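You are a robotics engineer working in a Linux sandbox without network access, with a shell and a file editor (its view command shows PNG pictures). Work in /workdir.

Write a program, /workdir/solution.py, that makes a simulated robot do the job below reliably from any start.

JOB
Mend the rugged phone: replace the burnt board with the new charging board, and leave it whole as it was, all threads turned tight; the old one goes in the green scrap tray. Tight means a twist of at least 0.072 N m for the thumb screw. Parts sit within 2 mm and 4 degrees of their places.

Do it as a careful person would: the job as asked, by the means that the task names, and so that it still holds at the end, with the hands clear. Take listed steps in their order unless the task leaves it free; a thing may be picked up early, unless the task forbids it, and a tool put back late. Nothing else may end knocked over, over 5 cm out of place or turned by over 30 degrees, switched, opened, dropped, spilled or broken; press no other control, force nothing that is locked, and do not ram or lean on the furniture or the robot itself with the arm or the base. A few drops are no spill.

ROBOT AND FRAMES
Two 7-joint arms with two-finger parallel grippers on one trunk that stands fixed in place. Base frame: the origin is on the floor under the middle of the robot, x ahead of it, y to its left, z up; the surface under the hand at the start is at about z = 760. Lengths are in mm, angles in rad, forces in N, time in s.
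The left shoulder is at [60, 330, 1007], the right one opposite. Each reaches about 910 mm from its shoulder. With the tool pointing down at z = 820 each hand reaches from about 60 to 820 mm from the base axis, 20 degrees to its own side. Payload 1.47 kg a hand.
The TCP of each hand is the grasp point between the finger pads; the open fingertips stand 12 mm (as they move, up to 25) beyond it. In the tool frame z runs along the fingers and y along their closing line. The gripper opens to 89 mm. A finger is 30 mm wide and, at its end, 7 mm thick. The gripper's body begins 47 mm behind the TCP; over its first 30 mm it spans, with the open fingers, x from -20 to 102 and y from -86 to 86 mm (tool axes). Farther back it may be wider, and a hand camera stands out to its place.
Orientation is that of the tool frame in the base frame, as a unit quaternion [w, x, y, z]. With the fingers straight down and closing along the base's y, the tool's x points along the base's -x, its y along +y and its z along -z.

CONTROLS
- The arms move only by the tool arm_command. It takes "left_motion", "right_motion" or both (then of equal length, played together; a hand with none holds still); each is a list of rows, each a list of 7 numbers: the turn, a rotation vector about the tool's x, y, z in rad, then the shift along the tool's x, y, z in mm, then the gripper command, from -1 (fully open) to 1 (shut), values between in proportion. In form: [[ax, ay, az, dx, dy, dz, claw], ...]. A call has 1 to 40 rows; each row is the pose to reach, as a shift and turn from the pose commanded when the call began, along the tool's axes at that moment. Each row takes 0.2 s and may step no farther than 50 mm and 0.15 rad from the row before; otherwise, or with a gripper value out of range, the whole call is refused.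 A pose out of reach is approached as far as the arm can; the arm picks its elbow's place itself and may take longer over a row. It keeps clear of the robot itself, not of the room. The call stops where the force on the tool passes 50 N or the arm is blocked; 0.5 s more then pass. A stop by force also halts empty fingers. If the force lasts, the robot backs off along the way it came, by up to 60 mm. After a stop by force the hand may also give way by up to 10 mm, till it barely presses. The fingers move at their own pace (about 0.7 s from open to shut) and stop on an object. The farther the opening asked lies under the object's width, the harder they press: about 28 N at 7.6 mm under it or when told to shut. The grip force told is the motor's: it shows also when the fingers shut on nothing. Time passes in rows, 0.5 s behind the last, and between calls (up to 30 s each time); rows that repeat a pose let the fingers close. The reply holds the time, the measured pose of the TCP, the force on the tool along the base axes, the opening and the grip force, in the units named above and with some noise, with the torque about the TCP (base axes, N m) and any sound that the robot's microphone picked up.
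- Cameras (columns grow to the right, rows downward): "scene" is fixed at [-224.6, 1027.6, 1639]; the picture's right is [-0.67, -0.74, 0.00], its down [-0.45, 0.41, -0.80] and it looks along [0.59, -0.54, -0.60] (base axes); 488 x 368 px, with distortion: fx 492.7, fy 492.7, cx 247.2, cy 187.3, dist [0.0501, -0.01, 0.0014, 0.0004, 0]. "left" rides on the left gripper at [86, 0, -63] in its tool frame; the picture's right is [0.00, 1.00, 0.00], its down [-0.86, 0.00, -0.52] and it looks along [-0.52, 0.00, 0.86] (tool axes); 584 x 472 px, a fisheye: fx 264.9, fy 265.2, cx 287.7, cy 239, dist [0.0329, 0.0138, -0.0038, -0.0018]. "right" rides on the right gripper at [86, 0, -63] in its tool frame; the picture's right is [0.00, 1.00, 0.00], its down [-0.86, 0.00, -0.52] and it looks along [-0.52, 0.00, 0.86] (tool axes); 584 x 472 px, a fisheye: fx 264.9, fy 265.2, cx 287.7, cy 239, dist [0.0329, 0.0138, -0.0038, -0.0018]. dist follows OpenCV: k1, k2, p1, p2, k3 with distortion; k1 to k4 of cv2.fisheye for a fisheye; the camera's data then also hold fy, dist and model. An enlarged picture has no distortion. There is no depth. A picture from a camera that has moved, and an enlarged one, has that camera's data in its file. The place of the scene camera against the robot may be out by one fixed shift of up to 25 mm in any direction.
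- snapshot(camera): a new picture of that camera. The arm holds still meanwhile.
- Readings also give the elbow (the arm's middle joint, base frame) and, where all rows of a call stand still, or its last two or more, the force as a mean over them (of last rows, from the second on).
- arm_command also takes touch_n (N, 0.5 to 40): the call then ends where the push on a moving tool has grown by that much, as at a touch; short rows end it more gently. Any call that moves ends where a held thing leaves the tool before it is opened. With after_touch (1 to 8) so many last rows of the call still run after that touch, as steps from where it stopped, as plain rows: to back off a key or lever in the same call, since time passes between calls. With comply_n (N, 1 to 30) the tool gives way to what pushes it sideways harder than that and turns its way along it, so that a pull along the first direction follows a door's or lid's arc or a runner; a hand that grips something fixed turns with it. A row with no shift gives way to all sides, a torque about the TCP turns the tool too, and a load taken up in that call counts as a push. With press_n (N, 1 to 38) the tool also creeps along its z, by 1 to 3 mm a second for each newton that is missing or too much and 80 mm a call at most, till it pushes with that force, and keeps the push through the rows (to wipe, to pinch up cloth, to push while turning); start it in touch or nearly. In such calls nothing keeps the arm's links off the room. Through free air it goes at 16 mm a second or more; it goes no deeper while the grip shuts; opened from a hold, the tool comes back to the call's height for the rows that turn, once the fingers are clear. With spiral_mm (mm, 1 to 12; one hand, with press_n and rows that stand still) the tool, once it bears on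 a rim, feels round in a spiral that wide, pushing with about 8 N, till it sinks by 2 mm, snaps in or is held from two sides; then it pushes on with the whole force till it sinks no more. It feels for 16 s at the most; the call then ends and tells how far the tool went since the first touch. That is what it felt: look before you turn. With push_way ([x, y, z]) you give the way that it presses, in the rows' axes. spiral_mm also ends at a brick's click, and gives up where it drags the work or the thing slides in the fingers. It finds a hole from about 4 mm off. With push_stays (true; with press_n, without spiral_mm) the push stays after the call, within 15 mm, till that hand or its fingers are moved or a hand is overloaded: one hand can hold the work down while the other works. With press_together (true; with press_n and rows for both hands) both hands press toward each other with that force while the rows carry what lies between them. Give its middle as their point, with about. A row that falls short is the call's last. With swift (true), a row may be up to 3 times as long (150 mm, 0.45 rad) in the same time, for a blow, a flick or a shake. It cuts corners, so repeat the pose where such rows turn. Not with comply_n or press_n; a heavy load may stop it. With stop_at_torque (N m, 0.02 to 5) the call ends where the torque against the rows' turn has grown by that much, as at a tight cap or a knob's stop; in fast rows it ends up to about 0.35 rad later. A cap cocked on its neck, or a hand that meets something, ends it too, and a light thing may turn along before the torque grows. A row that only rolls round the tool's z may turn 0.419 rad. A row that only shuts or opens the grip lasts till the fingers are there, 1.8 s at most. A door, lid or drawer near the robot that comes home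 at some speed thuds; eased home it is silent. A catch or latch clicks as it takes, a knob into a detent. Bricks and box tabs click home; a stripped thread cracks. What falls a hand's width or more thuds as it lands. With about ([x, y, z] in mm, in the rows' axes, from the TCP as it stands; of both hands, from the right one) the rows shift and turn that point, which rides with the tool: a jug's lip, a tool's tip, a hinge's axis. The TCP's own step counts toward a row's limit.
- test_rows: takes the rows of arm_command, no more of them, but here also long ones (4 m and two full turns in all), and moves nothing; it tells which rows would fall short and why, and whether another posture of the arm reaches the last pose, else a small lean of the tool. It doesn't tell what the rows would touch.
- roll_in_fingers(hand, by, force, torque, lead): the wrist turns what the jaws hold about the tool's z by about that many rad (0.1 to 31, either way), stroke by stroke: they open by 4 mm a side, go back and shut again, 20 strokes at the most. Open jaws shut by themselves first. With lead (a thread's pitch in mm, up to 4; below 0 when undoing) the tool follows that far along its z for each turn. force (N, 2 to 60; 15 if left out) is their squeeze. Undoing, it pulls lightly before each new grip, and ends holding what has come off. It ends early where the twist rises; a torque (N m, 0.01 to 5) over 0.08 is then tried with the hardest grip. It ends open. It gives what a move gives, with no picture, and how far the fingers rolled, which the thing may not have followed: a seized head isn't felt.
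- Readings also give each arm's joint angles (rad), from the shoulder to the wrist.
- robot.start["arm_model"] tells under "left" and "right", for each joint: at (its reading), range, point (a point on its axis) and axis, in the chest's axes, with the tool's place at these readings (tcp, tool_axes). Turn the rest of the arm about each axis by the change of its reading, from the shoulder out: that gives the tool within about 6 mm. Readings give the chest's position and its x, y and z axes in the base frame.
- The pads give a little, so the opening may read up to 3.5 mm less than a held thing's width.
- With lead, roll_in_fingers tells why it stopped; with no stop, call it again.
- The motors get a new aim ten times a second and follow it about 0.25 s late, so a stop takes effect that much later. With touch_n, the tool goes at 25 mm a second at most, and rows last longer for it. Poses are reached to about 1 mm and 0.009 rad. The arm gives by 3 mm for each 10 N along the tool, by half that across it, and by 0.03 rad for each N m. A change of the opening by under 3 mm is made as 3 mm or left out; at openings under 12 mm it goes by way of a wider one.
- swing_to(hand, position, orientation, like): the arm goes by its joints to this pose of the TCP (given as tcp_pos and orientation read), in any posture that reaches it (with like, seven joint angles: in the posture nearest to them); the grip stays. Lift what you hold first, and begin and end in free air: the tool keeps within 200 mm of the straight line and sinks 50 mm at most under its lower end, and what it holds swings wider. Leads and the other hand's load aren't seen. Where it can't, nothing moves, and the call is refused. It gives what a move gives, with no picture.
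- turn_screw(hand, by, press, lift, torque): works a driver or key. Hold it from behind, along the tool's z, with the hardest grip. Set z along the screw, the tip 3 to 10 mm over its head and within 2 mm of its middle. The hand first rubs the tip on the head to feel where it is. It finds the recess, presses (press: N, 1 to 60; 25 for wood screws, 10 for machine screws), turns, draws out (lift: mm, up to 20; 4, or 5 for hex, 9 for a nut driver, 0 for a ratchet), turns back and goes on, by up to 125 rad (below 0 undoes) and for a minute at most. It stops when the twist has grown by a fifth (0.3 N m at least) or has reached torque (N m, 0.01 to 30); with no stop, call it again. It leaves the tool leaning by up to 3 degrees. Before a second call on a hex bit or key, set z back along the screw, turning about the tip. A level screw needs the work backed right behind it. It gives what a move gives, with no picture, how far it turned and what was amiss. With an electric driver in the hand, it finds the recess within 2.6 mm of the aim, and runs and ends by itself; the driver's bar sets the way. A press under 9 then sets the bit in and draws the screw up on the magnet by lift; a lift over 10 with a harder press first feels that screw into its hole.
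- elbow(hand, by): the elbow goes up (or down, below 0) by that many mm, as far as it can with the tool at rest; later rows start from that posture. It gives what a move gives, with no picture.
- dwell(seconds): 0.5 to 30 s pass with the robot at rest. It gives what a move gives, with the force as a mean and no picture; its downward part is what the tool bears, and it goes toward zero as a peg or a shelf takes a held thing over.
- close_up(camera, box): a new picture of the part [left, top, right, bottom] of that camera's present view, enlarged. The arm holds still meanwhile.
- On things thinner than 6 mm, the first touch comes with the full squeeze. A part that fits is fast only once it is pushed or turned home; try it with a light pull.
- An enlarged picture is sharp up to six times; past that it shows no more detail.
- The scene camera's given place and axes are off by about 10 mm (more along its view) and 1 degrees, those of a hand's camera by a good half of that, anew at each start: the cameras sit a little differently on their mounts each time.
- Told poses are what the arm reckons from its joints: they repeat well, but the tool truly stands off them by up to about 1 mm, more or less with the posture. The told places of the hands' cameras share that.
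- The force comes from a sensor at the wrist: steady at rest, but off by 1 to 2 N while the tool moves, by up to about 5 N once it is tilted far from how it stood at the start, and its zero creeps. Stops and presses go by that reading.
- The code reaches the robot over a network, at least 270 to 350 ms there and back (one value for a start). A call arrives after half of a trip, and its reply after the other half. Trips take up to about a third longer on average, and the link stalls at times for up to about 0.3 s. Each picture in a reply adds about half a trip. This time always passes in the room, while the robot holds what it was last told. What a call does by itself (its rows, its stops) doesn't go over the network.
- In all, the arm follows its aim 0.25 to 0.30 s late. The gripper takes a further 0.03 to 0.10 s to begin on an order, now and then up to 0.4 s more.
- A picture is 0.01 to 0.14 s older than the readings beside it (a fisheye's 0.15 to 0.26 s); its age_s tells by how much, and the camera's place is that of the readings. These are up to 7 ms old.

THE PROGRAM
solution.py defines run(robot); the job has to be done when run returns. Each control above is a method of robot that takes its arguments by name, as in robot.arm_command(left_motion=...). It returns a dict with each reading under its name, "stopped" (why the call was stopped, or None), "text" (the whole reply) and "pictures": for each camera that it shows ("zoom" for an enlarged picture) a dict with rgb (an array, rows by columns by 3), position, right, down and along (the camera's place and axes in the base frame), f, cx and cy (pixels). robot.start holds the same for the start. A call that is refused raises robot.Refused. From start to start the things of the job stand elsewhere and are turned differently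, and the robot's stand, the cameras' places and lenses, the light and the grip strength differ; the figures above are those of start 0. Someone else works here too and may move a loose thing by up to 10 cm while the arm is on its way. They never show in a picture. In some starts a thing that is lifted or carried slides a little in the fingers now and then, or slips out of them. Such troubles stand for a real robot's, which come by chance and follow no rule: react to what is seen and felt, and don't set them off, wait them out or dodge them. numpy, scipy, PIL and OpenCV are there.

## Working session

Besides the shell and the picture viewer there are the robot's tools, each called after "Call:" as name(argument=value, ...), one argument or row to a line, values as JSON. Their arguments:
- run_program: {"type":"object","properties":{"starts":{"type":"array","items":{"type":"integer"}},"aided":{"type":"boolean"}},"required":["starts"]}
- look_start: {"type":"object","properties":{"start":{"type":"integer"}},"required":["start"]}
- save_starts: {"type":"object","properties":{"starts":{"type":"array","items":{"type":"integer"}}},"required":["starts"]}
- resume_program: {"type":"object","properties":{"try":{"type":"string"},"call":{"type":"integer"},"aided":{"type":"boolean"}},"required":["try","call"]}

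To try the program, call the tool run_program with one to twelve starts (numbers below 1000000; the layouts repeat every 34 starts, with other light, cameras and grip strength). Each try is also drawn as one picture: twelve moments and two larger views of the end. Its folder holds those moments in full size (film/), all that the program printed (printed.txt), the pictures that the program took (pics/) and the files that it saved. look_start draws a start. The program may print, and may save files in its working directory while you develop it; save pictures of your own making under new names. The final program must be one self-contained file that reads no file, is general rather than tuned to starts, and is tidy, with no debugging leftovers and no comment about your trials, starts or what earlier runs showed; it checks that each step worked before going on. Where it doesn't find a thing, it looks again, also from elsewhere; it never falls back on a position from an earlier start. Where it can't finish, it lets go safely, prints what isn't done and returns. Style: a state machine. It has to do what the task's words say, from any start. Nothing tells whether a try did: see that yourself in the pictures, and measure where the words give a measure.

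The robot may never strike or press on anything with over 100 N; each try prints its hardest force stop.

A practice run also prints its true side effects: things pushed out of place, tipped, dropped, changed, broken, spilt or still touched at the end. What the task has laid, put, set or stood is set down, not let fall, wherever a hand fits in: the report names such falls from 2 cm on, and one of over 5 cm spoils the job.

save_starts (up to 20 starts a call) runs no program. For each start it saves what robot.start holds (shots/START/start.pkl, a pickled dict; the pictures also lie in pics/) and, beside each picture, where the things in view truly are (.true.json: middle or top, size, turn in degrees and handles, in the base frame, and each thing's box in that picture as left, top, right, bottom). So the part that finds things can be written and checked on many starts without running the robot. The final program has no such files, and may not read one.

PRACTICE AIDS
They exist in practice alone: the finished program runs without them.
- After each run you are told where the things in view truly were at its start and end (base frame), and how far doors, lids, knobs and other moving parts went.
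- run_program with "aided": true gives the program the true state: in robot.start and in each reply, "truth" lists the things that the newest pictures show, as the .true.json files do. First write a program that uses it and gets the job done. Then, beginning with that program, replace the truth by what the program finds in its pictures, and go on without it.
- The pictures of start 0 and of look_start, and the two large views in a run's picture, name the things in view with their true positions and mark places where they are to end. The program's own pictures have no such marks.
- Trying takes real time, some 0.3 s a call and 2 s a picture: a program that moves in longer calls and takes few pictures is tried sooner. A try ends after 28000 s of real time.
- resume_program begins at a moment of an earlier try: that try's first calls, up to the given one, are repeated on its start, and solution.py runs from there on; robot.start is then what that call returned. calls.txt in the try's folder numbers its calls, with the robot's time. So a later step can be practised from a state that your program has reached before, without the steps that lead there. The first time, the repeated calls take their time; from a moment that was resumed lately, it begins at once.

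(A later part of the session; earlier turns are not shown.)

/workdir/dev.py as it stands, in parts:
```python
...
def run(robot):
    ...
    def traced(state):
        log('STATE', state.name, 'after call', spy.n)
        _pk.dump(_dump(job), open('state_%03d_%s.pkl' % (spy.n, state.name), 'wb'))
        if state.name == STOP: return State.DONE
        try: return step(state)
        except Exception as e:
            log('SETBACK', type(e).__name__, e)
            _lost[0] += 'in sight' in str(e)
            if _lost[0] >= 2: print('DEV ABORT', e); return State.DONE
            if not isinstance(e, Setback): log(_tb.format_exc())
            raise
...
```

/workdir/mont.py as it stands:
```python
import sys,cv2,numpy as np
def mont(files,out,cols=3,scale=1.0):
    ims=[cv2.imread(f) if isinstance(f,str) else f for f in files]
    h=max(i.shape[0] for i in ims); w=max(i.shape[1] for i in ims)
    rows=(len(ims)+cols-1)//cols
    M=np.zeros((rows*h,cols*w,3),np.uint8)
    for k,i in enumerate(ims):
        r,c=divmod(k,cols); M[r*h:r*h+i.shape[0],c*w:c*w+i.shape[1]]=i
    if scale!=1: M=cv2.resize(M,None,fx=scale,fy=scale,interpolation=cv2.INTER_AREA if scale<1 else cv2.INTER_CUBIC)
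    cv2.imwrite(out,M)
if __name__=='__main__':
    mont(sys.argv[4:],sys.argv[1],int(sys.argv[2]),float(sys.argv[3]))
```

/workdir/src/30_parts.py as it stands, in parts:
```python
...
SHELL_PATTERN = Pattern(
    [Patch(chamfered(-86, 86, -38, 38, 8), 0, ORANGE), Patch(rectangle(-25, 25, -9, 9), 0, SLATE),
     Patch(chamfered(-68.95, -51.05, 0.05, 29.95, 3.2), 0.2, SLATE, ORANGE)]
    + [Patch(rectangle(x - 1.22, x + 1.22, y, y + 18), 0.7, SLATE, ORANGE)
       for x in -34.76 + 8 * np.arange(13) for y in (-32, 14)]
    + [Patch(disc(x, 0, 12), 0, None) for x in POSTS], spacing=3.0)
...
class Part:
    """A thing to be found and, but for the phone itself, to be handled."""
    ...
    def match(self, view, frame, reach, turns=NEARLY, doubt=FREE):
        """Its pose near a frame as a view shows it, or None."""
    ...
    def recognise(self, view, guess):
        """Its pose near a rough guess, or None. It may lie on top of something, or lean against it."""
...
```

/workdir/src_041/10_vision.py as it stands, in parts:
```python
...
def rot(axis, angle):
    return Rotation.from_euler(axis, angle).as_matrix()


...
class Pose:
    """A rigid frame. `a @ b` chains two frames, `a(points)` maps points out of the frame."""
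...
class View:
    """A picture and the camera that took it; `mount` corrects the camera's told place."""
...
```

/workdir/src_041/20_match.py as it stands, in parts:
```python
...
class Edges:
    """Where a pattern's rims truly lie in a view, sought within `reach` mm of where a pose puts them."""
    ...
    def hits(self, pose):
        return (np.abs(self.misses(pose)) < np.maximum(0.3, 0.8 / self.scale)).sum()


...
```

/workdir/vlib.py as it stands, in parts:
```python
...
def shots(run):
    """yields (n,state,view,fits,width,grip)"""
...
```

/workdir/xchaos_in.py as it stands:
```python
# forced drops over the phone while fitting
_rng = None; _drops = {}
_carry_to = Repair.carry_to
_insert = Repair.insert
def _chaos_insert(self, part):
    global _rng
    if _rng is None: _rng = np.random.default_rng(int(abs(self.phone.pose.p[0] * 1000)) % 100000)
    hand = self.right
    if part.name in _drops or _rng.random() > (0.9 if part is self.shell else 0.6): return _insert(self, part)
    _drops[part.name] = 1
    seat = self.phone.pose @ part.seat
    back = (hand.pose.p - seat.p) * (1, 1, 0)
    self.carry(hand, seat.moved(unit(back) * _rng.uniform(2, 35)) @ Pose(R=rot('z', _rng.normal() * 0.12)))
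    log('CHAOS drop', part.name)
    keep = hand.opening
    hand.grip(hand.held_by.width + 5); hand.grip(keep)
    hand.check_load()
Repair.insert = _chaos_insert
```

Call:
run_program(
  starts=[101,104,107,110,113,116],
  aided=true,
)

```text
start 101: the program ran to its end; ended at 661 s after 322 calls; force stops 0; side effects: none; picture: runs/044_start101/film.png
truly, at the start (base frame, mm): phone holder middle [603.0, -241.0, 769.0], turned -50.0 degrees; rugged phone middle [603.0, -241.0, 783.0], turned -50.0 degrees; charging board middle [759.0, 118.0, 774.0], turned -89.0 degrees; back shell middle [603.0, -241.0, 794.0], turned -50.0 degrees; thumb screw middle [553.0, -182.0, 797.0], turned -50.0 degrees; thumb screw middle [652.0, -300.0, 797.0], turned -50.0 degrees; green scrap tray top [598.0, 62.0, 764.0], turned 159.0 degrees; scrap tray middle [598.0, 62.0, 772.0], turned 159.0 degrees
truly, at the end (base frame, mm): phone holder middle [603.0, -241.0, 769.0], turned -50.0 degrees; rugged phone middle [603.0, -240.0, 783.0], turned -50.0 degrees; charging board middle [639.0, -284.0, 784.0], turned -50.0 degrees; back shell middle [603.0, -240.0, 794.0], turned -50.0 degrees; thumb screw middle [541.0, -40.0, 768.0], turned -143.0 degrees; thumb screw middle [694.0, -166.0, 768.0], turned 116.0 degrees; burnt board middle [593.0, 58.0, 767.0], turned -130.0 degrees; green scrap tray top [598.0, 63.0, 764.0], turned 159.0 degrees; rugged phone leaflet middle [659.0, 434.0, 893.0], turned -84.0 degrees; red cloth middle [659.0, -468.0, 786.0], its own corners [[668.0, -389.0, 762.0], [680.0, -473.0, 775.0], [609.0, -537.0, 760.0], [589.0, -571.0, 812.0]], 22% lying open
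truly, parts that move: charger switch turns from -12 (shut) to 12 (open) degrees: -12 at the start, -12 to -12 on the way, -12 at the end; warming plate switch turns from -12 (shut) to 12 (open) degrees: -12 at the start, -12 to -12 on the way, -12 at the end; temperature dial turns from 0 (shut) to 120 (open) degrees: 0 at the start, 0 to 0 on the way, 0 at the end; battery clip turns from 0 (shut) to 100 (open) degrees: -0 at the start, -0 to -0 on the way, -0 at the end; wallet flap turns from 178 (shut) to 0 (open) degrees: 0 at the start, 0 to 0 on the way, 0 at the end; tweezer leg turns from 0 (shut) to 3 (open) degrees: -0 at the start, -0 to -0 on the way, -0 at the end
While fitting the new board: the new board slipped out of the fingers
The phone is mended.

start 104: the program ran to its end; ended at 1243 s after 625 calls; force stops 0; side effects: none; picture: runs/044_start104/film.png
truly, at the start (base frame, mm): phone holder middle [623.0, 0.0, 769.0], turned -110.0 degrees; rugged phone middle [623.0, 0.0, 783.0], turned -110.0 degrees; charging board middle [796.0, 286.0, 774.0], turned -103.0 degrees; back shell middle [623.0, 0.0, 794.0], turned -110.0 degrees; thumb screw middle [650.0, 73.0, 797.0], turned -110.0 degrees; thumb screw middle [597.0, -72.0, 797.0], turned -110.0 degrees; green scrap tray top [634.0, 258.0, 764.0], turned -100.0 degrees; scrap tray middle [634.0, 258.0, 772.0], turned -100.0 degrees; red cloth middle [709.0, -368.0, 786.0], its own corners [[718.0, -289.0, 762.0], [730.0, -373.0, 775.0], [659.0, -437.0, 760.0], [639.0, -471.0, 812.0]], 22% lying open
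truly, at the end (base frame, mm): phone holder middle [623.0, 0.0, 769.0], turned -110.0 degrees; rugged phone middle [624.0, 1.0, 783.0], turned -110.0 degrees; charging board middle [605.0, -52.0, 784.0], turned -110.0 degrees; back shell middle [614.0, -29.0, 795.0], turned 69.0 degrees; thumb screw middle [551.0, 138.0, 768.0], turned -164.0 degrees; thumb screw middle [551.0, -135.0, 768.0], turned 7.0 degrees; burnt board middle [632.0, 259.0, 767.0], turned -161.0 degrees; green scrap tray top [634.0, 258.0, 764.0], turned -100.0 degrees; scrap tray middle [634.0, 258.0, 772.0], turned -100.0 degrees
truly, parts that move: charger switch turns from -12 (shut) to 12 (open) degrees: -12 at the start, -12 to -12 on the way, -12 at the end; battery clip turns from 0 (shut) to 100 (open) degrees: -0 at the start, -0 to -0 on the way, -0 at the end; warming plate switch turns from -12 (shut) to 12 (open) degrees: -12 at the start, -12 to -12 on the way, -12 at the end; temperature dial turns from 0 (shut) to 120 (open) degrees: 0 at the start, 0 to 0 on the way, 0 at the end; wallet flap turns from 178 (shut) to 0 (open) degrees: 0 at the start, 0 to 0 on the way, 0 at the end; tweezer leg turns from 0 (shut) to 3 (open) degrees: -0 at the start, -0 to -0 on the way, -0 at the end
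While fitting the speaker: the speaker slipped out of the fingers
While fitting the battery: the battery slipped out of the fingers
While fitting the back shell: the back shell slipped out of the fingers
While fitting the back shell: the back shell lay out of reach
While fitting the back shell: the back shell lay out of reach
While fitting the back shell: the back shell lay out of reach
While fitting the back shell: the back shell lay out of reach
While fitting the back shell: the back shell does not sit in its place
While fitting the back shell: the back shell does not sit in its place
While fitting the back shell: the back shell does not sit in its place
While fitting the back shell: the back shell does not sit in its place
While fitting the back shell: the back shell does not sit in its place
Not done: fitting the back shell; starting the thumb screws; tightening the thumb screws

start 107: the program ran to its end; ended at 715 s after 359 calls; force stops 0; side effects: none; picture: runs/044_start107/film.png
truly, at the start (base frame, mm): phone holder middle [561.0, -99.0, 769.0], turned -81.0 degrees; rugged phone middle [561.0, -99.0, 783.0], turned -81.0 degrees; charging board middle [715.0, 235.0, 774.0], turned -85.0 degrees; back shell middle [561.0, -99.0, 794.0], turned -81.0 degrees; thumb screw middle [549.0, -23.0, 797.0], turned -81.0 degrees; thumb screw middle [572.0, -176.0, 797.0], turned -81.0 degrees; green scrap tray top [559.0, 157.0, 764.0], turned -106.0 degrees; scrap tray middle [559.0, 157.0, 772.0], turned -106.0 degrees; red cloth middle [659.0, -418.0, 786.0], its own corners [[668.0, -339.0, 762.0], [680.0, -423.0, 775.0], [609.0, -487.0, 760.0], [589.0, -521.0, 812.0]], 22% lying open; screw dish middle [765.0, -275.0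, 767.0], turned -90.0 degrees; spare part tray middle [712.0, 200.0, 767.0], turned -85.0 degrees
truly, at the end (base frame, mm): phone holder middle [561.0, -99.0, 769.0], turned -81.0 degrees; rugged phone middle [561.0, -100.0, 783.0], turned -81.0 degrees; charging board middle [569.0, -155.0, 784.0], turned -81.0 degrees; back shell middle [561.0, -100.0, 794.0], turned -81.0 degrees; thumb screw middle [657.0, 22.0, 768.0], turned 119.0 degrees; thumb screw middle [685.0, -187.0, 768.0], turned 98.0 degrees; burnt board middle [554.0, 157.0, 767.0], turned 180.0 degrees; green scrap tray top [559.0, 157.0, 764.0], turned -106.0 degrees; red cloth middle [659.0, -418.0, 786.0], its own corners [[667.0, -340.0, 762.0], [680.0, -423.0, 775.0], [609.0, -487.0, 760.0], [589.0, -521.0, 812.0]], 22% lying open; scrap tray middle [559.0, 157.0, 772.0], turned -106.0 degrees
truly, parts that move: charger switch turns from -12 (shut) to 12 (open) degrees: -12 at the start, -12 to -12 on the way, -12 at the end; warming plate switch turns from -12 (shut) to 12 (open) degrees: -12 at the start, -12 to -12 on the way, -12 at the end; battery clip turns from 0 (shut) to 100 (open) degrees: -0 at the start, -0 to -0 on the way, -0 at the end; temperature dial turns from 0 (shut) to 120 (open) degrees: 0 at the start, 0 to 0 on the way, 0 at the end; tweezer leg turns from 0 (shut) to 3 (open) degrees: -0 at the start, -0 to -0 on the way, -0 at the end; wallet flap turns from 178 (shut) to 0 (open) degrees: 0 at the start, 0 to 0 on the way, 0 at the end
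While fetching the new board: the fingers met something beside the new board
While fitting the new board: the new board slipped out of the fingers
While fitting the back shell: the back shell slipped out of the fingers
The phone is mended.

start 110: the program ran to its end; ended at 679 s after 349 calls; force stops 0; side effects: none; picture: runs/044_start110/film.png
truly, at the start (base frame, mm): phone holder middle [616.0, -262.0, 769.0], turned -89.0 degrees; rugged phone middle [616.0, -262.0, 783.0], turned -89.0 degrees; charging board middle [735.0, 133.0, 774.0], turned -75.0 degrees; back shell middle [616.0, -262.0, 794.0], turned -89.0 degrees; thumb screw middle [614.0, -186.0, 797.0], turned -89.0 degrees; thumb screw middle [618.0, -339.0, 797.0], turned -89.0 degrees; green scrap tray top [551.0, 108.0, 764.0], turned -88.0 degrees; red cloth middle [659.0, -468.0, 786.0], its own corners [[668.0, -389.0, 762.0], [680.0, -472.0, 775.0], [609.0, -537.0, 760.0], [589.0, -571.0, 812.0]], 22% lying open; scrap tray middle [551.0, 108.0, 772.0], turned -88.0 degrees; screw dish middle [765.0, -325.0, 767.0], turned -90.0 degrees
truly, at the end (base frame, mm): phone holder middle [616.0, -263.0, 769.0], turned -89.0 degrees; rugged phone middle [616.0, -263.0, 783.0], turned -88.0 degrees; charging board middle [617.0, -319.0, 784.0], turned -89.0 degrees; back shell middle [616.0, -262.0, 794.0], turned -88.0 degrees; thumb screw middle [644.0, -2.0, 768.0], turned 139.0 degrees; thumb screw middle [508.0, -182.0, 768.0], turned 92.0 degrees; burnt board middle [545.0, 108.0, 767.0], turned -160.0 degrees; green scrap tray top [551.0, 108.0, 764.0], turned -88.0 degrees; rugged phone leaflet middle [683.0, 457.0, 893.0], turned -105.0 degrees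; red cloth middle [659.0, -468.0, 786.0], its own corners [[667.0, -390.0, 762.0], [680.0, -472.0, 775.0], [609.0, -537.0, 760.0], [589.0, -571.0, 812.0]], 22% lying open
truly, parts that move: charger switch turns from -12 (shut) to 12 (open) degrees: -12 at the start, -12 to -12 on the way, -12 at the end; warming plate switch turns from -12 (shut) to 12 (open) degrees: -12 at the start, -12 to -12 on the way, -12 at the end; temperature dial turns from 0 (shut) to 120 (open) degrees: 0 at the start, 0 to 0 on the way, 0 at the end; battery clip turns from 0 (shut) to 100 (open) degrees: -0 at the start, -0 to -0 on the way, -0 at the end; wallet flap turns from 178 (shut) to 0 (open) degrees: 0 at the start, 0 to 0 on the way, 0 at the end; tweezer leg turns from 0 (shut) to 3 (open) degrees: -0 at the start, -0 to -0 on the way, -0 at the end
While fitting the speaker: the speaker slipped out of the fingers
While fitting the back shell: the back shell slipped out of the fingers
The phone is mended.

start 113: the program ran to its end; ended at 720 s after 358 calls; force stops 0; side effects: none; picture: runs/044_start113/film.png
truly, at the start (base frame, mm): phone holder middle [702.0, -93.0, 769.0], turned -52.0 degrees; rugged phone middle [702.0, -93.0, 783.0], turned -52.0 degrees; charging board middle [871.0, 185.0, 774.0], turned -89.0 degrees; back shell middle [702.0, -93.0, 794.0], turned -52.0 degrees; thumb screw middle [654.0, -32.0, 797.0], turned -52.0 degrees; thumb screw middle [749.0, -153.0, 797.0], turned -52.0 degrees; green scrap tray top [680.0, 139.0, 764.0], turned -89.0 degrees; scrap tray middle [680.0, 139.0, 772.0], turned -89.0 degrees
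truly, at the end (base frame, mm): phone holder middle [702.0, -93.0, 769.0], turned -52.0 degrees; rugged phone middle [702.0, -92.0, 783.0], turned -52.0 degrees; charging board middle [737.0, -136.0, 784.0], turned -52.0 degrees; back shell middle [702.0, -92.0, 794.0], turned -52.0 degrees; thumb screw middle [614.0, 42.0, 768.0], turned 141.0 degrees; thumb screw middle [610.0, -138.0, 768.0], turned -125.0 degrees; burnt board middle [676.0, 139.0, 767.0], turned 20.0 degrees; green scrap tray top [680.0, 139.0, 764.0], turned -89.0 degrees
truly, parts that move: charger switch turns from -12 (shut) to 12 (open) degrees: -12 at the start, -12 to -12 on the way, -12 at the end; warming plate switch turns from -12 (shut) to 12 (open) degrees: -12 at the start, -12 to -12 on the way, -12 at the end; temperature dial turns from 0 (shut) to 120 (open) degrees: 0 at the start, 0 to 0 on the way, 0 at the end; wallet flap turns from 178 (shut) to 0 (open) degrees: 0 at the start, 0 to 0 on the way, 0 at the end; tweezer leg turns from 0 (shut) to 3 (open) degrees: -0 at the start, -0 to -0 on the way, -0 at the end; battery clip turns from 0 (shut) to 100 (open) degrees: -0 at the start, -0 to -0 on the way, -0 at the end
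While fitting the battery: the battery slipped out of the fingers
While fitting the battery: the fingers missed the battery
While fitting the back shell: the back shell slipped out of the fingers
The phone is mended.

start 116: the program ran to its end; ended at 850 s after 441 calls; force stops 0; side effects: none; picture: runs/044_start116/film.png
truly, at the start (base frame, mm): phone holder middle [611.0, -159.0, 769.0], turned -88.0 degrees; rugged phone middle [611.0, -159.0, 783.0], turned -88.0 degrees; charging board middle [768.0, 119.0, 774.0], turned -87.0 degrees; back shell middle [611.0, -159.0, 794.0], turned -88.0 degrees; thumb screw middle [608.0, -82.0, 797.0], turned -88.0 degrees; thumb screw middle [615.0, -236.0, 797.0], turned -88.0 degrees; green scrap tray top [606.0, 134.0, 764.0], turned -95.0 degrees; red cloth middle [659.0, -468.0, 786.0], its own corners [[668.0, -389.0, 762.0], [680.0, -473.0, 775.0], [609.0, -537.0, 760.0], [589.0, -571.0, 812.0]], 22% lying open; screw dish middle [765.0, -325.0, 767.0], turned -90.0 degrees; scrap tray middle [606.0, 134.0, 772.0], turned -95.0 degrees
truly, at the end (base frame, mm): phone holder middle [610.0, -159.0, 769.0], turned -88.0 degrees; rugged phone middle [610.0, -159.0, 783.0], turned -88.0 degrees; charging board middle [612.0, -215.0, 784.0], turned -88.0 degrees; back shell middle [610.0, -159.0, 794.0], turned -88.0 degrees; thumb screw middle [660.0, 14.0, 768.0], turned 52.0 degrees; thumb screw middle [503.0, -103.0, 768.0], turned 80.0 degrees; burnt board middle [603.0, 133.0, 767.0], turned -170.0 degrees; green scrap tray top [606.0, 134.0, 764.0], turned -95.0 degrees; rugged phone leaflet middle [656.0, 446.0, 893.0], turned -92.0 degrees; red cloth middle [659.0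, -468.0, 786.0], its own corners [[667.0, -390.0, 762.0], [680.0, -473.0, 775.0], [609.0, -537.0, 760.0], [589.0, -571.0, 812.0]], 22% lying open
truly, parts that move: charger switch turns from -12 (shut) to 12 (open) degrees: -12 at the start, -12 to -12 on the way, -12 at the end; warming plate switch turns from -12 (shut) to 12 (open) degrees: -12 at the start, -12 to -12 on the way, -12 at the end; temperature dial turns from 0 (shut) to 120 (open) degrees: 0 at the start, 0 to 0 on the way, 0 at the end; battery clip turns from 0 (shut) to 100 (open) degrees: -0 at the start, -0 to -0 on the way, -0 at the end; wallet flap turns from 178 (shut) to 0 (open) degrees: 0 at the start, 0 to 0 on the way, 0 at the end; tweezer leg turns from 0 (shut) to 3 (open) degrees: -0 at the start, -0 to -0 on the way, -0 at the end
While taking out the battery: the battery slipped out of the fingers
While fitting the new board: the new board slipped out of the fingers
While fitting the new board: the fingers met something beside the new board
While fitting the speaker: the speaker slipped out of the fingers
While fitting the battery: the battery slipped out of the fingers
While fitting the back shell: the back shell slipped out of the fingers
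The phone is mended.
```

```bash
cd /workdir; for r in runs/044_*; do echo $r; grep "CHAOS\|SETBACK\|STATE" $r/log.txt | sed -n '/BOARD_IN/,$p' | cut -c1-100 | sed 's/STATE //; s/ after call//; s/SETBACK Setback/!/' | tr '\n' ';'; echo; done
```

```text
runs/044_start101
BOARD_IN 190;CHAOS drop new board;! the new board slipped out of the fingers;BOARD_IN 213;BOARD_IN 234;SPEAKER_IN 256;BATTERY_IN 280;SHELL_ON 303;SCREWS_IN 321;
runs/044_start104
BOARD_IN 191;SPEAKER_IN 214;CHAOS drop speaker;! the speaker slipped out of the fingers;SPEAKER_IN 225;BOARD_IN 246;SPEAKER_IN 249;BATTERY_IN 272;CHAOS drop battery;! the battery slipped out of the fingers;BATTERY_IN 283;SPEAKER_IN 302;BATTERY_IN 305;SHELL_ON 328;CHAOS drop back shell;! the back shell slipped out of the fingers;SHELL_ON 339;! the back shell lay out of reach;SHELL_ON 348;! the back shell lay out of reach;SHELL_ON 357;! the back shell lay out of reach;SHELL_ON 364;! the back shell lay out of reach;SHELL_ON 371;BATTERY_IN 395;SHELL_ON 398;! the back shell does not sit in its place;SHELL_ON 419;BATTERY_IN 448;SHELL_ON 451;! the back shell does not sit in its place;SHELL_ON 470;BATTERY_IN 499;SHELL_ON 502;! the back shell does not sit in its place;SHELL_ON 521;BATTERY_IN 551;SHELL_ON 554;! the back shell does not sit in its place;SHELL_ON 573;BATTERY_IN 601;SHELL_ON 604;! the back shell does not sit in its place;
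runs/044_start107
BOARD_IN 196;CHAOS drop new board;! the new board slipped out of the fingers;BOARD_IN 207;BOARD_IN 238;SPEAKER_IN 260;BATTERY_IN 282;SHELL_ON 305;CHAOS drop back shell;! the back shell slipped out of the fingers;SHELL_ON 316;BATTERY_IN 337;SHELL_ON 340;SCREWS_IN 358;
runs/044_start110
BOARD_IN 192;SPEAKER_IN 214;CHAOS drop speaker;! the speaker slipped out of the fingers;SPEAKER_IN 225;BOARD_IN 246;SPEAKER_IN 249;BATTERY_IN 272;SHELL_ON 295;CHAOS drop back shell;! the back shell slipped out of the fingers;SHELL_ON 306;BATTERY_IN 327;SHELL_ON 330;SCREWS_IN 348;
runs/044_start113
BOARD_IN 191;SPEAKER_IN 216;BATTERY_IN 239;CHAOS drop battery;! the battery slipped out of the fingers;BATTERY_IN 250;! the fingers missed the battery;BATTERY_IN 259;SPEAKER_IN 278;BATTERY_IN 281;SHELL_ON 304;CHAOS drop back shell;! the back shell slipped out of the fingers;SHELL_ON 315;BATTERY_IN 336;SHELL_ON 339;SCREWS_IN 357;
runs/044_start116
BOARD_IN 210;CHAOS drop new board;! the new board slipped out of the fingers;BOARD_IN 221;! the fingers met something beside the new board;BOARD_IN 230;BOARD_IN 249;SPEAKER_IN 271;CHAOS drop speaker;! the speaker slipped out of the fingers;SPEAKER_IN 282;BOARD_IN 306;SPEAKER_IN 309;BATTERY_IN 332;CHAOS drop battery;! the battery slipped out of the fingers;BATTERY_IN 343;SPEAKER_IN 362;BATTERY_IN 365;SHELL_ON 387;CHAOS drop back shell;! the back shell slipped out of the fingers;SHELL_ON 398;BATTERY_IN 419;SHELL_ON 422;SCREWS_IN 440;
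```

```bash
cd /workdir; grep -v "fit .* 0\.[0-3][0-9]$\|JOINTS" runs/044_start104/log.txt | sed -n '/CHAOS drop back/,/#398/p' | grep -v "TRUE [^b]\|TRUE burnt\|TRUE batt" | cut -c1-170 | head -120
```

```text
CHAOS drop back shell
  #338 t670 r 1r[0.   0.   0.   0.   0.   0.   0.53]  -> [639.3, -22.7, 883.1] F[-0.39, -0.15, 0.75] Mz 0.00 w20.7/0 j7 -0.51  
      TRUE back shell [651.0, -28.0, 794.0] -116.0 19
  #339 t671 r 1r[0.   0.   0.   0.   0.   0.   0.91]  -> [639.2, -22.7, 883.0] F[-0.39, -0.1, 0.89] Mz 0.00 w4.1/0 j7 -0.51  
SETBACK Setback the back shell slipped out of the fingers
STATE SHELL_ON after call 339
  #340 t672 r 2r[  0.    -0.     0.    -0.26  -0.06 -51.63   0.32]  -> [638.2, -22.3, 934.2] F[-0.3, -0.3, 0.3] Mz 0.01 w29.9/0 j7 -0.52  
  #341 t674 r 2r[0.   0.   0.   0.   0.   0.   0.32]  -> [638.5, -22.5, 934.0] F[-0.38, -0.18, 0.88] Mz 0.00 w29.9/0 j7 -0.52  
  #342 close_up [130, 49, 435, 354]
  #343 close_up [133, 17, 432, 316]
  #344 close_up [178, 64, 411, 298]
      fit [650.92 -28.53 795.  ] yaw -115.73 tilt 18.81 0.99
      fit [650.92 -28.53 795.  ] yaw -115.73 tilt 18.81 0.99
      fit [654.4  -21.32 794.95] yaw -115.73 tilt 18.83 0.87
      fit [647.45 -35.73 795.11] yaw -115.73 tilt 18.85 0.87
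  #345 t680 r 9r[-0.14  0.43  0.61  2.98 14.87 84.73  1.  ]  -> [653.9, -26.9, 849.1] F[-0.6, -0.5, 0.1] Mz 0.01 w0.0/22 j7 0.09  
  #346 t683 r 30r[  0.     0.     0.   -25.88  -0.01  53.58   1.  ] {'touch_n': 3} -> [653.7, -27.0, 836.7] F[-0.6, -0.4, 0.6] Mz -0.01 w0.0/22 j7 0.09 stopped in row 9 (
  #347 t686 r 9r[ 0.    0.    0.   13.73 15.85  6.64  1.  ] {'press_n': 3, 'push_way': [-0.4348535862539503, -0.0002413583554656296, 0.9005011384047352]} -> [674.4, -34.6
      TRUE back shell [655.0, -30.0, 794.0] -117.0 21
  #348 t687 r 3r[  0.     0.     0.    17.3    0.06 -36.07   1.  ]  -> [674.3, -34.8, 871.0] F[-0.5, -0.4, -0.1] Mz 0.00 w0.0/22 j7 0.05  
SETBACK Setback the back shell lay out of reach
STATE SHELL_ON after call 348
  #349 t690 r 9r[  0.46  -0.55  -0.57 -26.39   6.11 -16.18   0.32]  -> [649.0, -53.7, 873.6] F[-1.2, 0.6, 1.5] Mz 0.01 w29.9/0 j7 -0.69  
  #350 t692 r 2r[0.   0.   0.   0.   0.   0.   0.32]  -> [649.0, -54.0, 873.4] F[-0.83, 0.62, 1.3] Mz 0.02 w29.9/0 j7 -0.69  
  #351 close_up [190, 1, 527, 338]
      fit [660.88 -33.74 791.37] yaw -117.33 tilt 21.01 0.59
      fit [664.41 -26.72 790.75] yaw -117.29 tilt 21.07 0.52
      fit [657.03 -40.95 791.25] yaw -117.26 tilt 21.07 0.53
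  #352 close_up [162, 0, 570, 407]
  #353 close_up [175, 10, 488, 324]
      fit [654.41 -30.12 794.57] yaw -117.52 tilt 20.90 0.99
      fit [658.07 -23.05 794.27] yaw -117.50 tilt 20.96 0.87
      fit [650.7  -37.23 794.76] yaw -117.50 tilt 21.00 0.90
  #354 t699 r 10r[-0.46  0.55  0.58 26.06  4.09 24.11  1.  ]  -> [656.9, -29.2, 849.3] F[-0.7, -0.3, 0.2] Mz -0.02 w0.0/23 j7 0.10  
  #355 t702 r 30r[  0.     0.     0.   -25.69  -0.    53.2    1.  ] {'touch_n': 3} -> [657.2, -28.9, 836.2] F[-0.7, -0.4, 0.2] Mz -0.01 w0.0/22 j7 0.10 stopped in row 10 
      TRUE back shell [654.0, -30.0, 794.0] -118.0 21
  #356 t704 r 9r[ 0.    0.    0.   13.81 15.77  6.67  1.  ] {'press_n': 3, 'push_way': [-0.4348081032258627, -9.010294475265404e-06, 0.9005231331220436]} -> [678.3, -36.4
      TRUE back shell [659.0, -37.0, 789.0] -120.0 27
  #357 t706 r 3r[  0.     0.     0.    17.36   0.02 -36.03   1.  ]  -> [678.0, -36.0, 866.4] F[-0.6, -0.3, 0.0] Mz -0.02 w0.0/23 j7 0.05  
SETBACK Setback the back shell lay out of reach
STATE SHELL_ON after call 357
  #358 t709 r 9r[  0.48  -0.57  -0.54 -36.64   6.44 -24.23   0.32]  -> [642.5, -61.5, 873.8] F[-1.4, 0.6, 2.0] Mz 0.00 w29.9/0 j7 -0.66  
  #359 t710 r 2r[0.   0.   0.   0.   0.   0.   0.32]  -> [642.1, -61.5, 873.1] F[-0.98, 0.8, 1.46] Mz 0.02 w29.9/0 j7 -0.66  
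  #360 close_up [200, 0, 550, 349]
      fit [654.29 -43.97 789.56] yaw -119.51 tilt 27.42 0.88
      fit [658.26 -37.   789.57] yaw -119.53 tilt 27.41 1.00
      fit [650.36 -50.93 789.62] yaw -119.51 tilt 27.44 0.82
  #361 t714 r 10r[-0.48  0.57  0.55 32.01 14.49 24.6   1.  ]  -> [660.1, -35.9, 844.1] F[-1.0, -0.5, -0.2] Mz -0.01 w0.0/23 j7 0.11  
  #362 t717 r 28r[  0.     0.     0.   -23.51   0.04  48.69   1.  ] {'touch_n': 3} -> [660.6, -35.5, 831.9] F[-0.8, -0.4, 0.9] Mz -0.01 w0.0/22 j7 0.11 stopped in row 9 (
      TRUE back shell [659.0, -36.0, 789.0] -120.0 27
  #363 t719 r 9r[ 0.    0.    0.   14.05 15.52  6.77  1.  ] {'press_n': 3, 'push_way': [-0.4347912721278223, 0.0007251088788271037, 0.9005309677621215]} -> [680.5, -42.2,
      TRUE back shell [677.0, -43.0, 789.0] -121.0 27
  #364 t721 r 3r[  0.     0.     0.    17.38  -0.05 -36.03   1.  ]  -> [681.5, -43.5, 870.1] F[-0.6, -0.3, 0.1] Mz -0.01 w0.0/22 j7 0.06  
SETBACK Setback the back shell lay out of reach
STATE SHELL_ON after call 364
  #365 t724 r 10r[  0.59  -0.58  -0.49 -51.46   9.38 -19.2    0.32]  -> [635.3, -74.7, 864.6] F[-1.4, 0.8, 1.6] Mz 0.02 w29.9/0 j7 -0.67  
  #366 t726 r 2r[0.   0.   0.   0.   0.   0.   0.32]  -> [635.4, -74.8, 864.8] F[-1.48, 0.76, 1.7] Mz 0.01 w29.9/0 j7 -0.67  
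  #367 close_up [222, 0, 584, 361]
      fit [676.67 -43.78 789.69] yaw -121.07 tilt 27.02 1.00
      fit [676.67 -43.78 789.69] yaw -121.07 tilt 27.02 1.00
      fit [680.75 -36.93 789.49] yaw -121.00 tilt 27.00 0.87
      fit [672.54 -50.62 789.7 ] yaw -121.04 tilt 27.06 0.90
      fit [677.02 -43.57 790.65] yaw -120.99 tilt 27.41 0.84
  #368 t730 r 11r[-0.6   0.58  0.51 49.97 29.22  7.82  1.  ]  -> [679.7, -42.5, 844.5] F[-0.7, -0.7, 0.4] Mz 0.01 w0.0/23 j7 0.10  
  #369 t732 r 28r[  0.     0.     0.   -23.97   0.02  49.67   1.  ] {'touch_n': 3} -> [679.7, -41.9, 831.3] F[-0.4, -0.5, 1.0] Mz 0.00 w0.0/22 j7 0.10 stopped in row 9 (r
  #370 t738 r 21r[  0.     0.     0.   -28.77  40.4  -13.9    1.  ] {'press_n': 3, 'push_way': [-0.43462670463372155, 0.00033486147427353656, 0.9006106347845461]} -> [667
      TRUE back shell [670.0, -77.0, 783.0] -118.0 17
  #371 t739 r 3r[  0.     0.     0.    17.39  -0.06 -36.02   1.  ]  -> [666.9, -91.4, 863.5] F[-0.7, -0.4, 0.4] Mz 0.00 w0.0/23 j7 0.00  
SETBACK Setback the back shell lay out of reach
STATE SHELL_ON after call 371
  #372 t742 r 10r[  0.59  -0.59  -0.49 -38.2   72.28 -22.38   0.32]  -> [655.9, -176.7, 867.7] F[-1.2, 1.0, 2.4] Mz 0.04 w29.9/0 j7 -0.79  
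  #373 t743 r 2r[0.   0.   0.   0.   0.   0.   0.32]  -> [655.6, -176.5, 867.3] F[-1.33, 0.77, 1.97] Mz 0.01 w29.9/0 j7 -0.79  
  #374 close_up [194, 53, 499, 358]
  #375 close_up [171, 0, 560, 389]
  #376 close_up [173, 24, 477, 328]
  #377 close_up [169, 0, 483, 313]
      fit [ 653.03 -107.47  784.32] yaw 61.88 tilt 17.15 0.89
      fit [ 649.22 -114.52  784.28] yaw 61.80 tilt 17.10 0.80
      fit [ 656.78 -100.42  784.23] yaw 61.82 tilt 17.08 0.94
  #378 t756 r 21r[ -0.27   0.44   2.3   49.7  -13.3   23.22   0.32]  -> [662.6, -122.3, 851.2] F[-0.5, -0.1, 1.4] Mz -0.01 w29.9/0 j7 1.57  
  #379 t758 r 7r[ -0.18  -0.15   0.76 -16.71  -7.43   4.42   0.32]  -> [664.5, -104.2, 846.5] F[-0.9, -0.1, 1.6] Mz 0.00 w29.9/0 j7 2.25  
  #380 t761 r 4r[-0.   -0.    0.   -0.04 -8.88 29.45  0.32] {'touch_n': 6} -> [664.4, -104.5, 815.5] F[-0.8, 0.4, 1.4] Mz 0.01 w29.9/0 j7 2.24  
  #381 t762 r 4r[ 0.    0.    0.   -0.02 -1.47  4.78  0.32] {'touch_n': 4} -> [663.7, -104.1, 810.3] F[-0.8, 0.3, 1.8] Mz 0.01 w29.9/0 j7 2.24  
  #382 t764 r 1r[0.   0.   0.   0.   0.   0.   0.91]  -> [663.8, -104.2, 810.4] F[-0.7, 0.33, 1.78] Mz 0.01 w16.0/28 j7 2.24  
  #383 t766 r 5r[  0.     0.     0.     0.05   3.52 -11.47   0.91]  -> [663.8, -104.0, 822.7] F[-0.8, 0.5, 1.1] Mz 0.01 w16.0/28 j7 2.25  
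      TRUE back shell [670.0, -77.0, 796.0] -118.0 17
  #384 t768 r 5r[  0.3    0.01  -0.1   -5.76 -21.51 -67.95   0.91]  -> [702.7, -118.3, 882.0] F[-0.4, 0.1, 1.0] Mz 0.01 w16.0/27 j7 2.20  
      TRUE back shell [713.0, -93.0, 854.0] -112.0 1
  #385 t770 r 2r[0.   0.   0.   0.   0.   0.   0.91]  -> [702.5, -118.1, 881.8] F[-0.49, -0.01, 0.8] Mz 0.00 w16.0/28 j7 2.20  
      TRUE back shell [713.0, -93.0, 854.0] -112.0 0
  #386 close_up [73, 11, 487, 425]
      fit [ 699.31 -125.43  854.62] yaw 67.63 tilt 0.52 0.73
      fit [ 705.41 -110.72  854.62] yaw 67.58 tilt 0.24 0.78
      fit [ 702.37 -118.01  854.63] yaw 67.60 tilt 0.51 0.83
      fit [ 708.36 -103.48  854.44] yaw 67.59 tilt 0.53 0.56
      fit [ 702.38 -118.01  854.37] yaw 67.78 tilt 0.24 0.83
  #387 t774 r 10r[ 0.   -0.    0.   -0.3   0.44 72.16  0.91] {'touch_n': 4} -> [702.6, -117.6, 809.6] F[-0.4, 0.0, 0.9] Mz 0.00 w16.0/28 j7 2.19  
      TRUE back shell [713.0, -93.0, 782.0] -112.0 0
  #388 t777 r 11r[ 0.    0.    0.   -0.01  0.01 16.    0.91] {'touch_n': 3} -> [702.3, -117.6, 801.3] F[-0.7, -0.2, 1.9] Mz 0.00 w16.0/28 j7 2.18 stopped in row 9 (right 
      TRUE back shell [713.0, -93.0, 773.0] -112.0 0
  #389 t778 r 1r[0.   0.   0.   0.   0.   0.   0.32]  -> [702.3, -117.6, 801.2] F[-0.51, -0.02, 1.31] Mz -0.01 w29.9/0 j7 2.19  
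      TRUE back shell [713.0, -93.0, 773.0] -113.0 0
  #390 t780 r 4r[  0.     0.     0.     0.06  -0.02 -52.     0.32]  -> [702.2, -117.8, 852.8] F[-0.4, -0.1, 0.9] Mz -0.01 w29.9/0 j7 2.20  
  #391 t785 r 21r[  0.    -0.    -2.78 -50.04 102.53  -9.51  -0.24]  -> [627.7, -32.3, 862.4] F[-0.3, -0.2, 1.0] Mz 0.00 w54.7/0 j7 -0.23  
  #392 t787 r 3r[  0.    -0.    -0.42   1.56 -17.04  -0.39  -0.24]  -> [616.1, -19.3, 863.5] F[-0.6, -0.1, 1.0] Mz 0.01 w54.7/0 j7 -0.58  
  #393 t788 r 2r[ 0.    0.    0.    0.    0.    0.   -0.24]  -> [616.1, -19.3, 863.3] F[-0.46, -0.02, 1.11] Mz 0.01 w54.7/0 j7 -0.58  
  #394 close_up [210, 30, 341, 161]
  #395 close_up [250, 279, 310, 339]
      fit [622.33  -0.02 794.98] yaw -109.87 tilt 0.01 1.00
STATE BATTERY_IN after call 395
  #396 t791 r 1r[ 0.   -0.    0.01 19.73 -0.14  2.94 -0.44]  -> [622.5, -1.1, 860.2] F[-0.4, 0.3, 1.1] Mz 0.00 w63.9/0 j7 -0.56  
  #397 t792 r 2r[ 0.    0.    0.    0.    0.    0.   -0.44]  -> [622.5, -1.1, 860.3] F[-0.47, 0.22, 1.28] Mz -0.01 w63.9/0 j7 -0.56  
  #398 close_up [194, 156, 364, 326]
```

```bash
cd /workdir; cat > t67.py <<'EOF'
from vlib import *
from multiprocessing import Pool
sh=Part("back shell", SHELL_PATTERN, 1.5, (86, 38), 14.0, repeat=8.0)
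def support(view,pose):
    e=Edges(view,SHELL_PATTERN,pose,0.75); return 2*e.hits(pose)-e.visible.sum()
def one(run):
    out=[]
    for n,st,mk,fits,w in shots(run):
        if st not in('SURVEY','CALIBRATE','SCREWS_OUT','SHELL_OFF','SHELL_ON','SCREWS_IN','TIGHTEN') or len(fits)<3: continue
        p,t,a=max(fits,key=lambda f:f[2])
        if a<.7: continue
        v=mk()
        if st in('SURVEY','CALIBRATE'): v=View(v.picture,Pose(),v.tool,v.width)
        q=sh.match(v,p,6) if t<8 else sh.recognise(v,p)
        if not q: continue
        out.append((support(v,q@Pose((26.48,0,0),rot('z',np.pi)))-support(v,q),run,n,st,round(a,2)))
    return out
runs=[r[5:] for r in sorted(glob.glob('runs/044_*')+glob.glob('runs/037_*')+glob.glob('runs/030_*'))]
with Pool(4) as P: R=sum(P.map(one,runs),[])
print(len(R),len(SHELL_PATTERN.points)); R.sort(reverse=True)
print(np.percentile([r[0] for r in R if r[1]!='044_start104'],[0,5,50,95,100]))
for r in R[:40]: print(r)
EOF
nproc; time python3 t67.py
```

```text
2
540 388
[-48.  -46.  -37.  -24.1   4. ]
(np.int64(36), '044_start104', 584, 'SHELL_ON', 0.83)
(np.int64(36), '044_start104', 386, 'SHELL_ON', 0.83)
(np.int64(32), '044_start104', 430, 'SHELL_ON', 0.83)
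(np.int64(29), '044_start104', 411, 'SHELL_ON', 0.83)
(np.int64(28), '044_start104', 513, 'SHELL_ON', 0.86)
(np.int64(27), '044_start104', 607, 'SHELL_ON', 0.92)
(np.int64(26), '044_start104', 576, 'SHELL_ON', 0.93)
(np.int64(26), '044_start104', 565, 'SHELL_ON', 0.86)
(np.int64(26), '044_start104', 557, 'SHELL_ON', 0.93)
(np.int64(26), '044_start104', 505, 'SHELL_ON', 0.92)
(np.int64(26), '044_start104', 422, 'SHELL_ON', 0.92)
(np.int64(25), '044_start104', 524, 'SHELL_ON', 0.93)
(np.int64(24), '044_start104', 623, 'SHELL_ON', 0.93)
(np.int64(24), '044_start104', 454, 'SHELL_ON', 0.93)
(np.int64(24), '044_start104', 419, 'SHELL_ON', 0.93)
(np.int64(24), '044_start104', 402, 'SHELL_ON', 0.93)
(np.int64(23), '044_start104', 573, 'SHELL_ON', 0.93)
(np.int64(22), '044_start104', 473, 'SHELL_ON', 0.93)
(np.int64(20), '044_start104', 615, 'SHELL_ON', 0.86)
(np.int64(20), '044_start104', 470, 'SHELL_ON', 0.93)
(np.int64(20), '044_start104', 462, 'SHELL_ON', 0.86)
(np.int64(16), '044_start104', 521, 'SHELL_ON', 0.94)
(np.int64(16), '044_start104', 377, 'SHELL_ON', 0.94)
(np.int64(4), '037_start135', 22, 'CALIBRATE', 0.99)
(np.int64(2), '037_start135', 25, 'CALIBRATE', 0.98)
(np.int64(2), '037_start133', 22, 'CALIBRATE', 0.99)
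(np.int64(-6), '037_start140', 15, 'SURVEY', 0.98)
(np.int64(-11), '044_start104', 25, 'CALIBRATE', 0.95)
(np.int64(-15), '030_start121', 25, 'CALIBRATE', 0.97)
(np.int64(-18), '030_start128', 11, 'SURVEY', 0.98)
(np.int64(-18), '030_start126', 12, 'SURVEY', 0.98)
(np.int64(-20), '030_start130', 11, 'SURVEY', 0.98)
(np.int64(-20), '030_start127', 12, 'SURVEY', 0.94)
(np.int64(-21), '037_start139', 26, 'CALIBRATE', 0.97)
(np.int64(-22), '044_start116', 51, 'SCREWS_OUT', 0.98)
(np.int64(-22), '030_start125', 11, 'SURVEY', 1.0)
(np.int64(-22), '030_start123', 25, 'CALIBRATE', 0.99)
(np.int64(-23), '044_start116', 411, 'SHELL_ON', 0.98)
(np.int64(-24), '044_start116', 19, 'SURVEY', 0.96)
(np.int64(-24), '044_start110', 9, 'SURVEY', 0.97)
real	1m55.678s
user	3m36.465s
sys	0m1.640s
```

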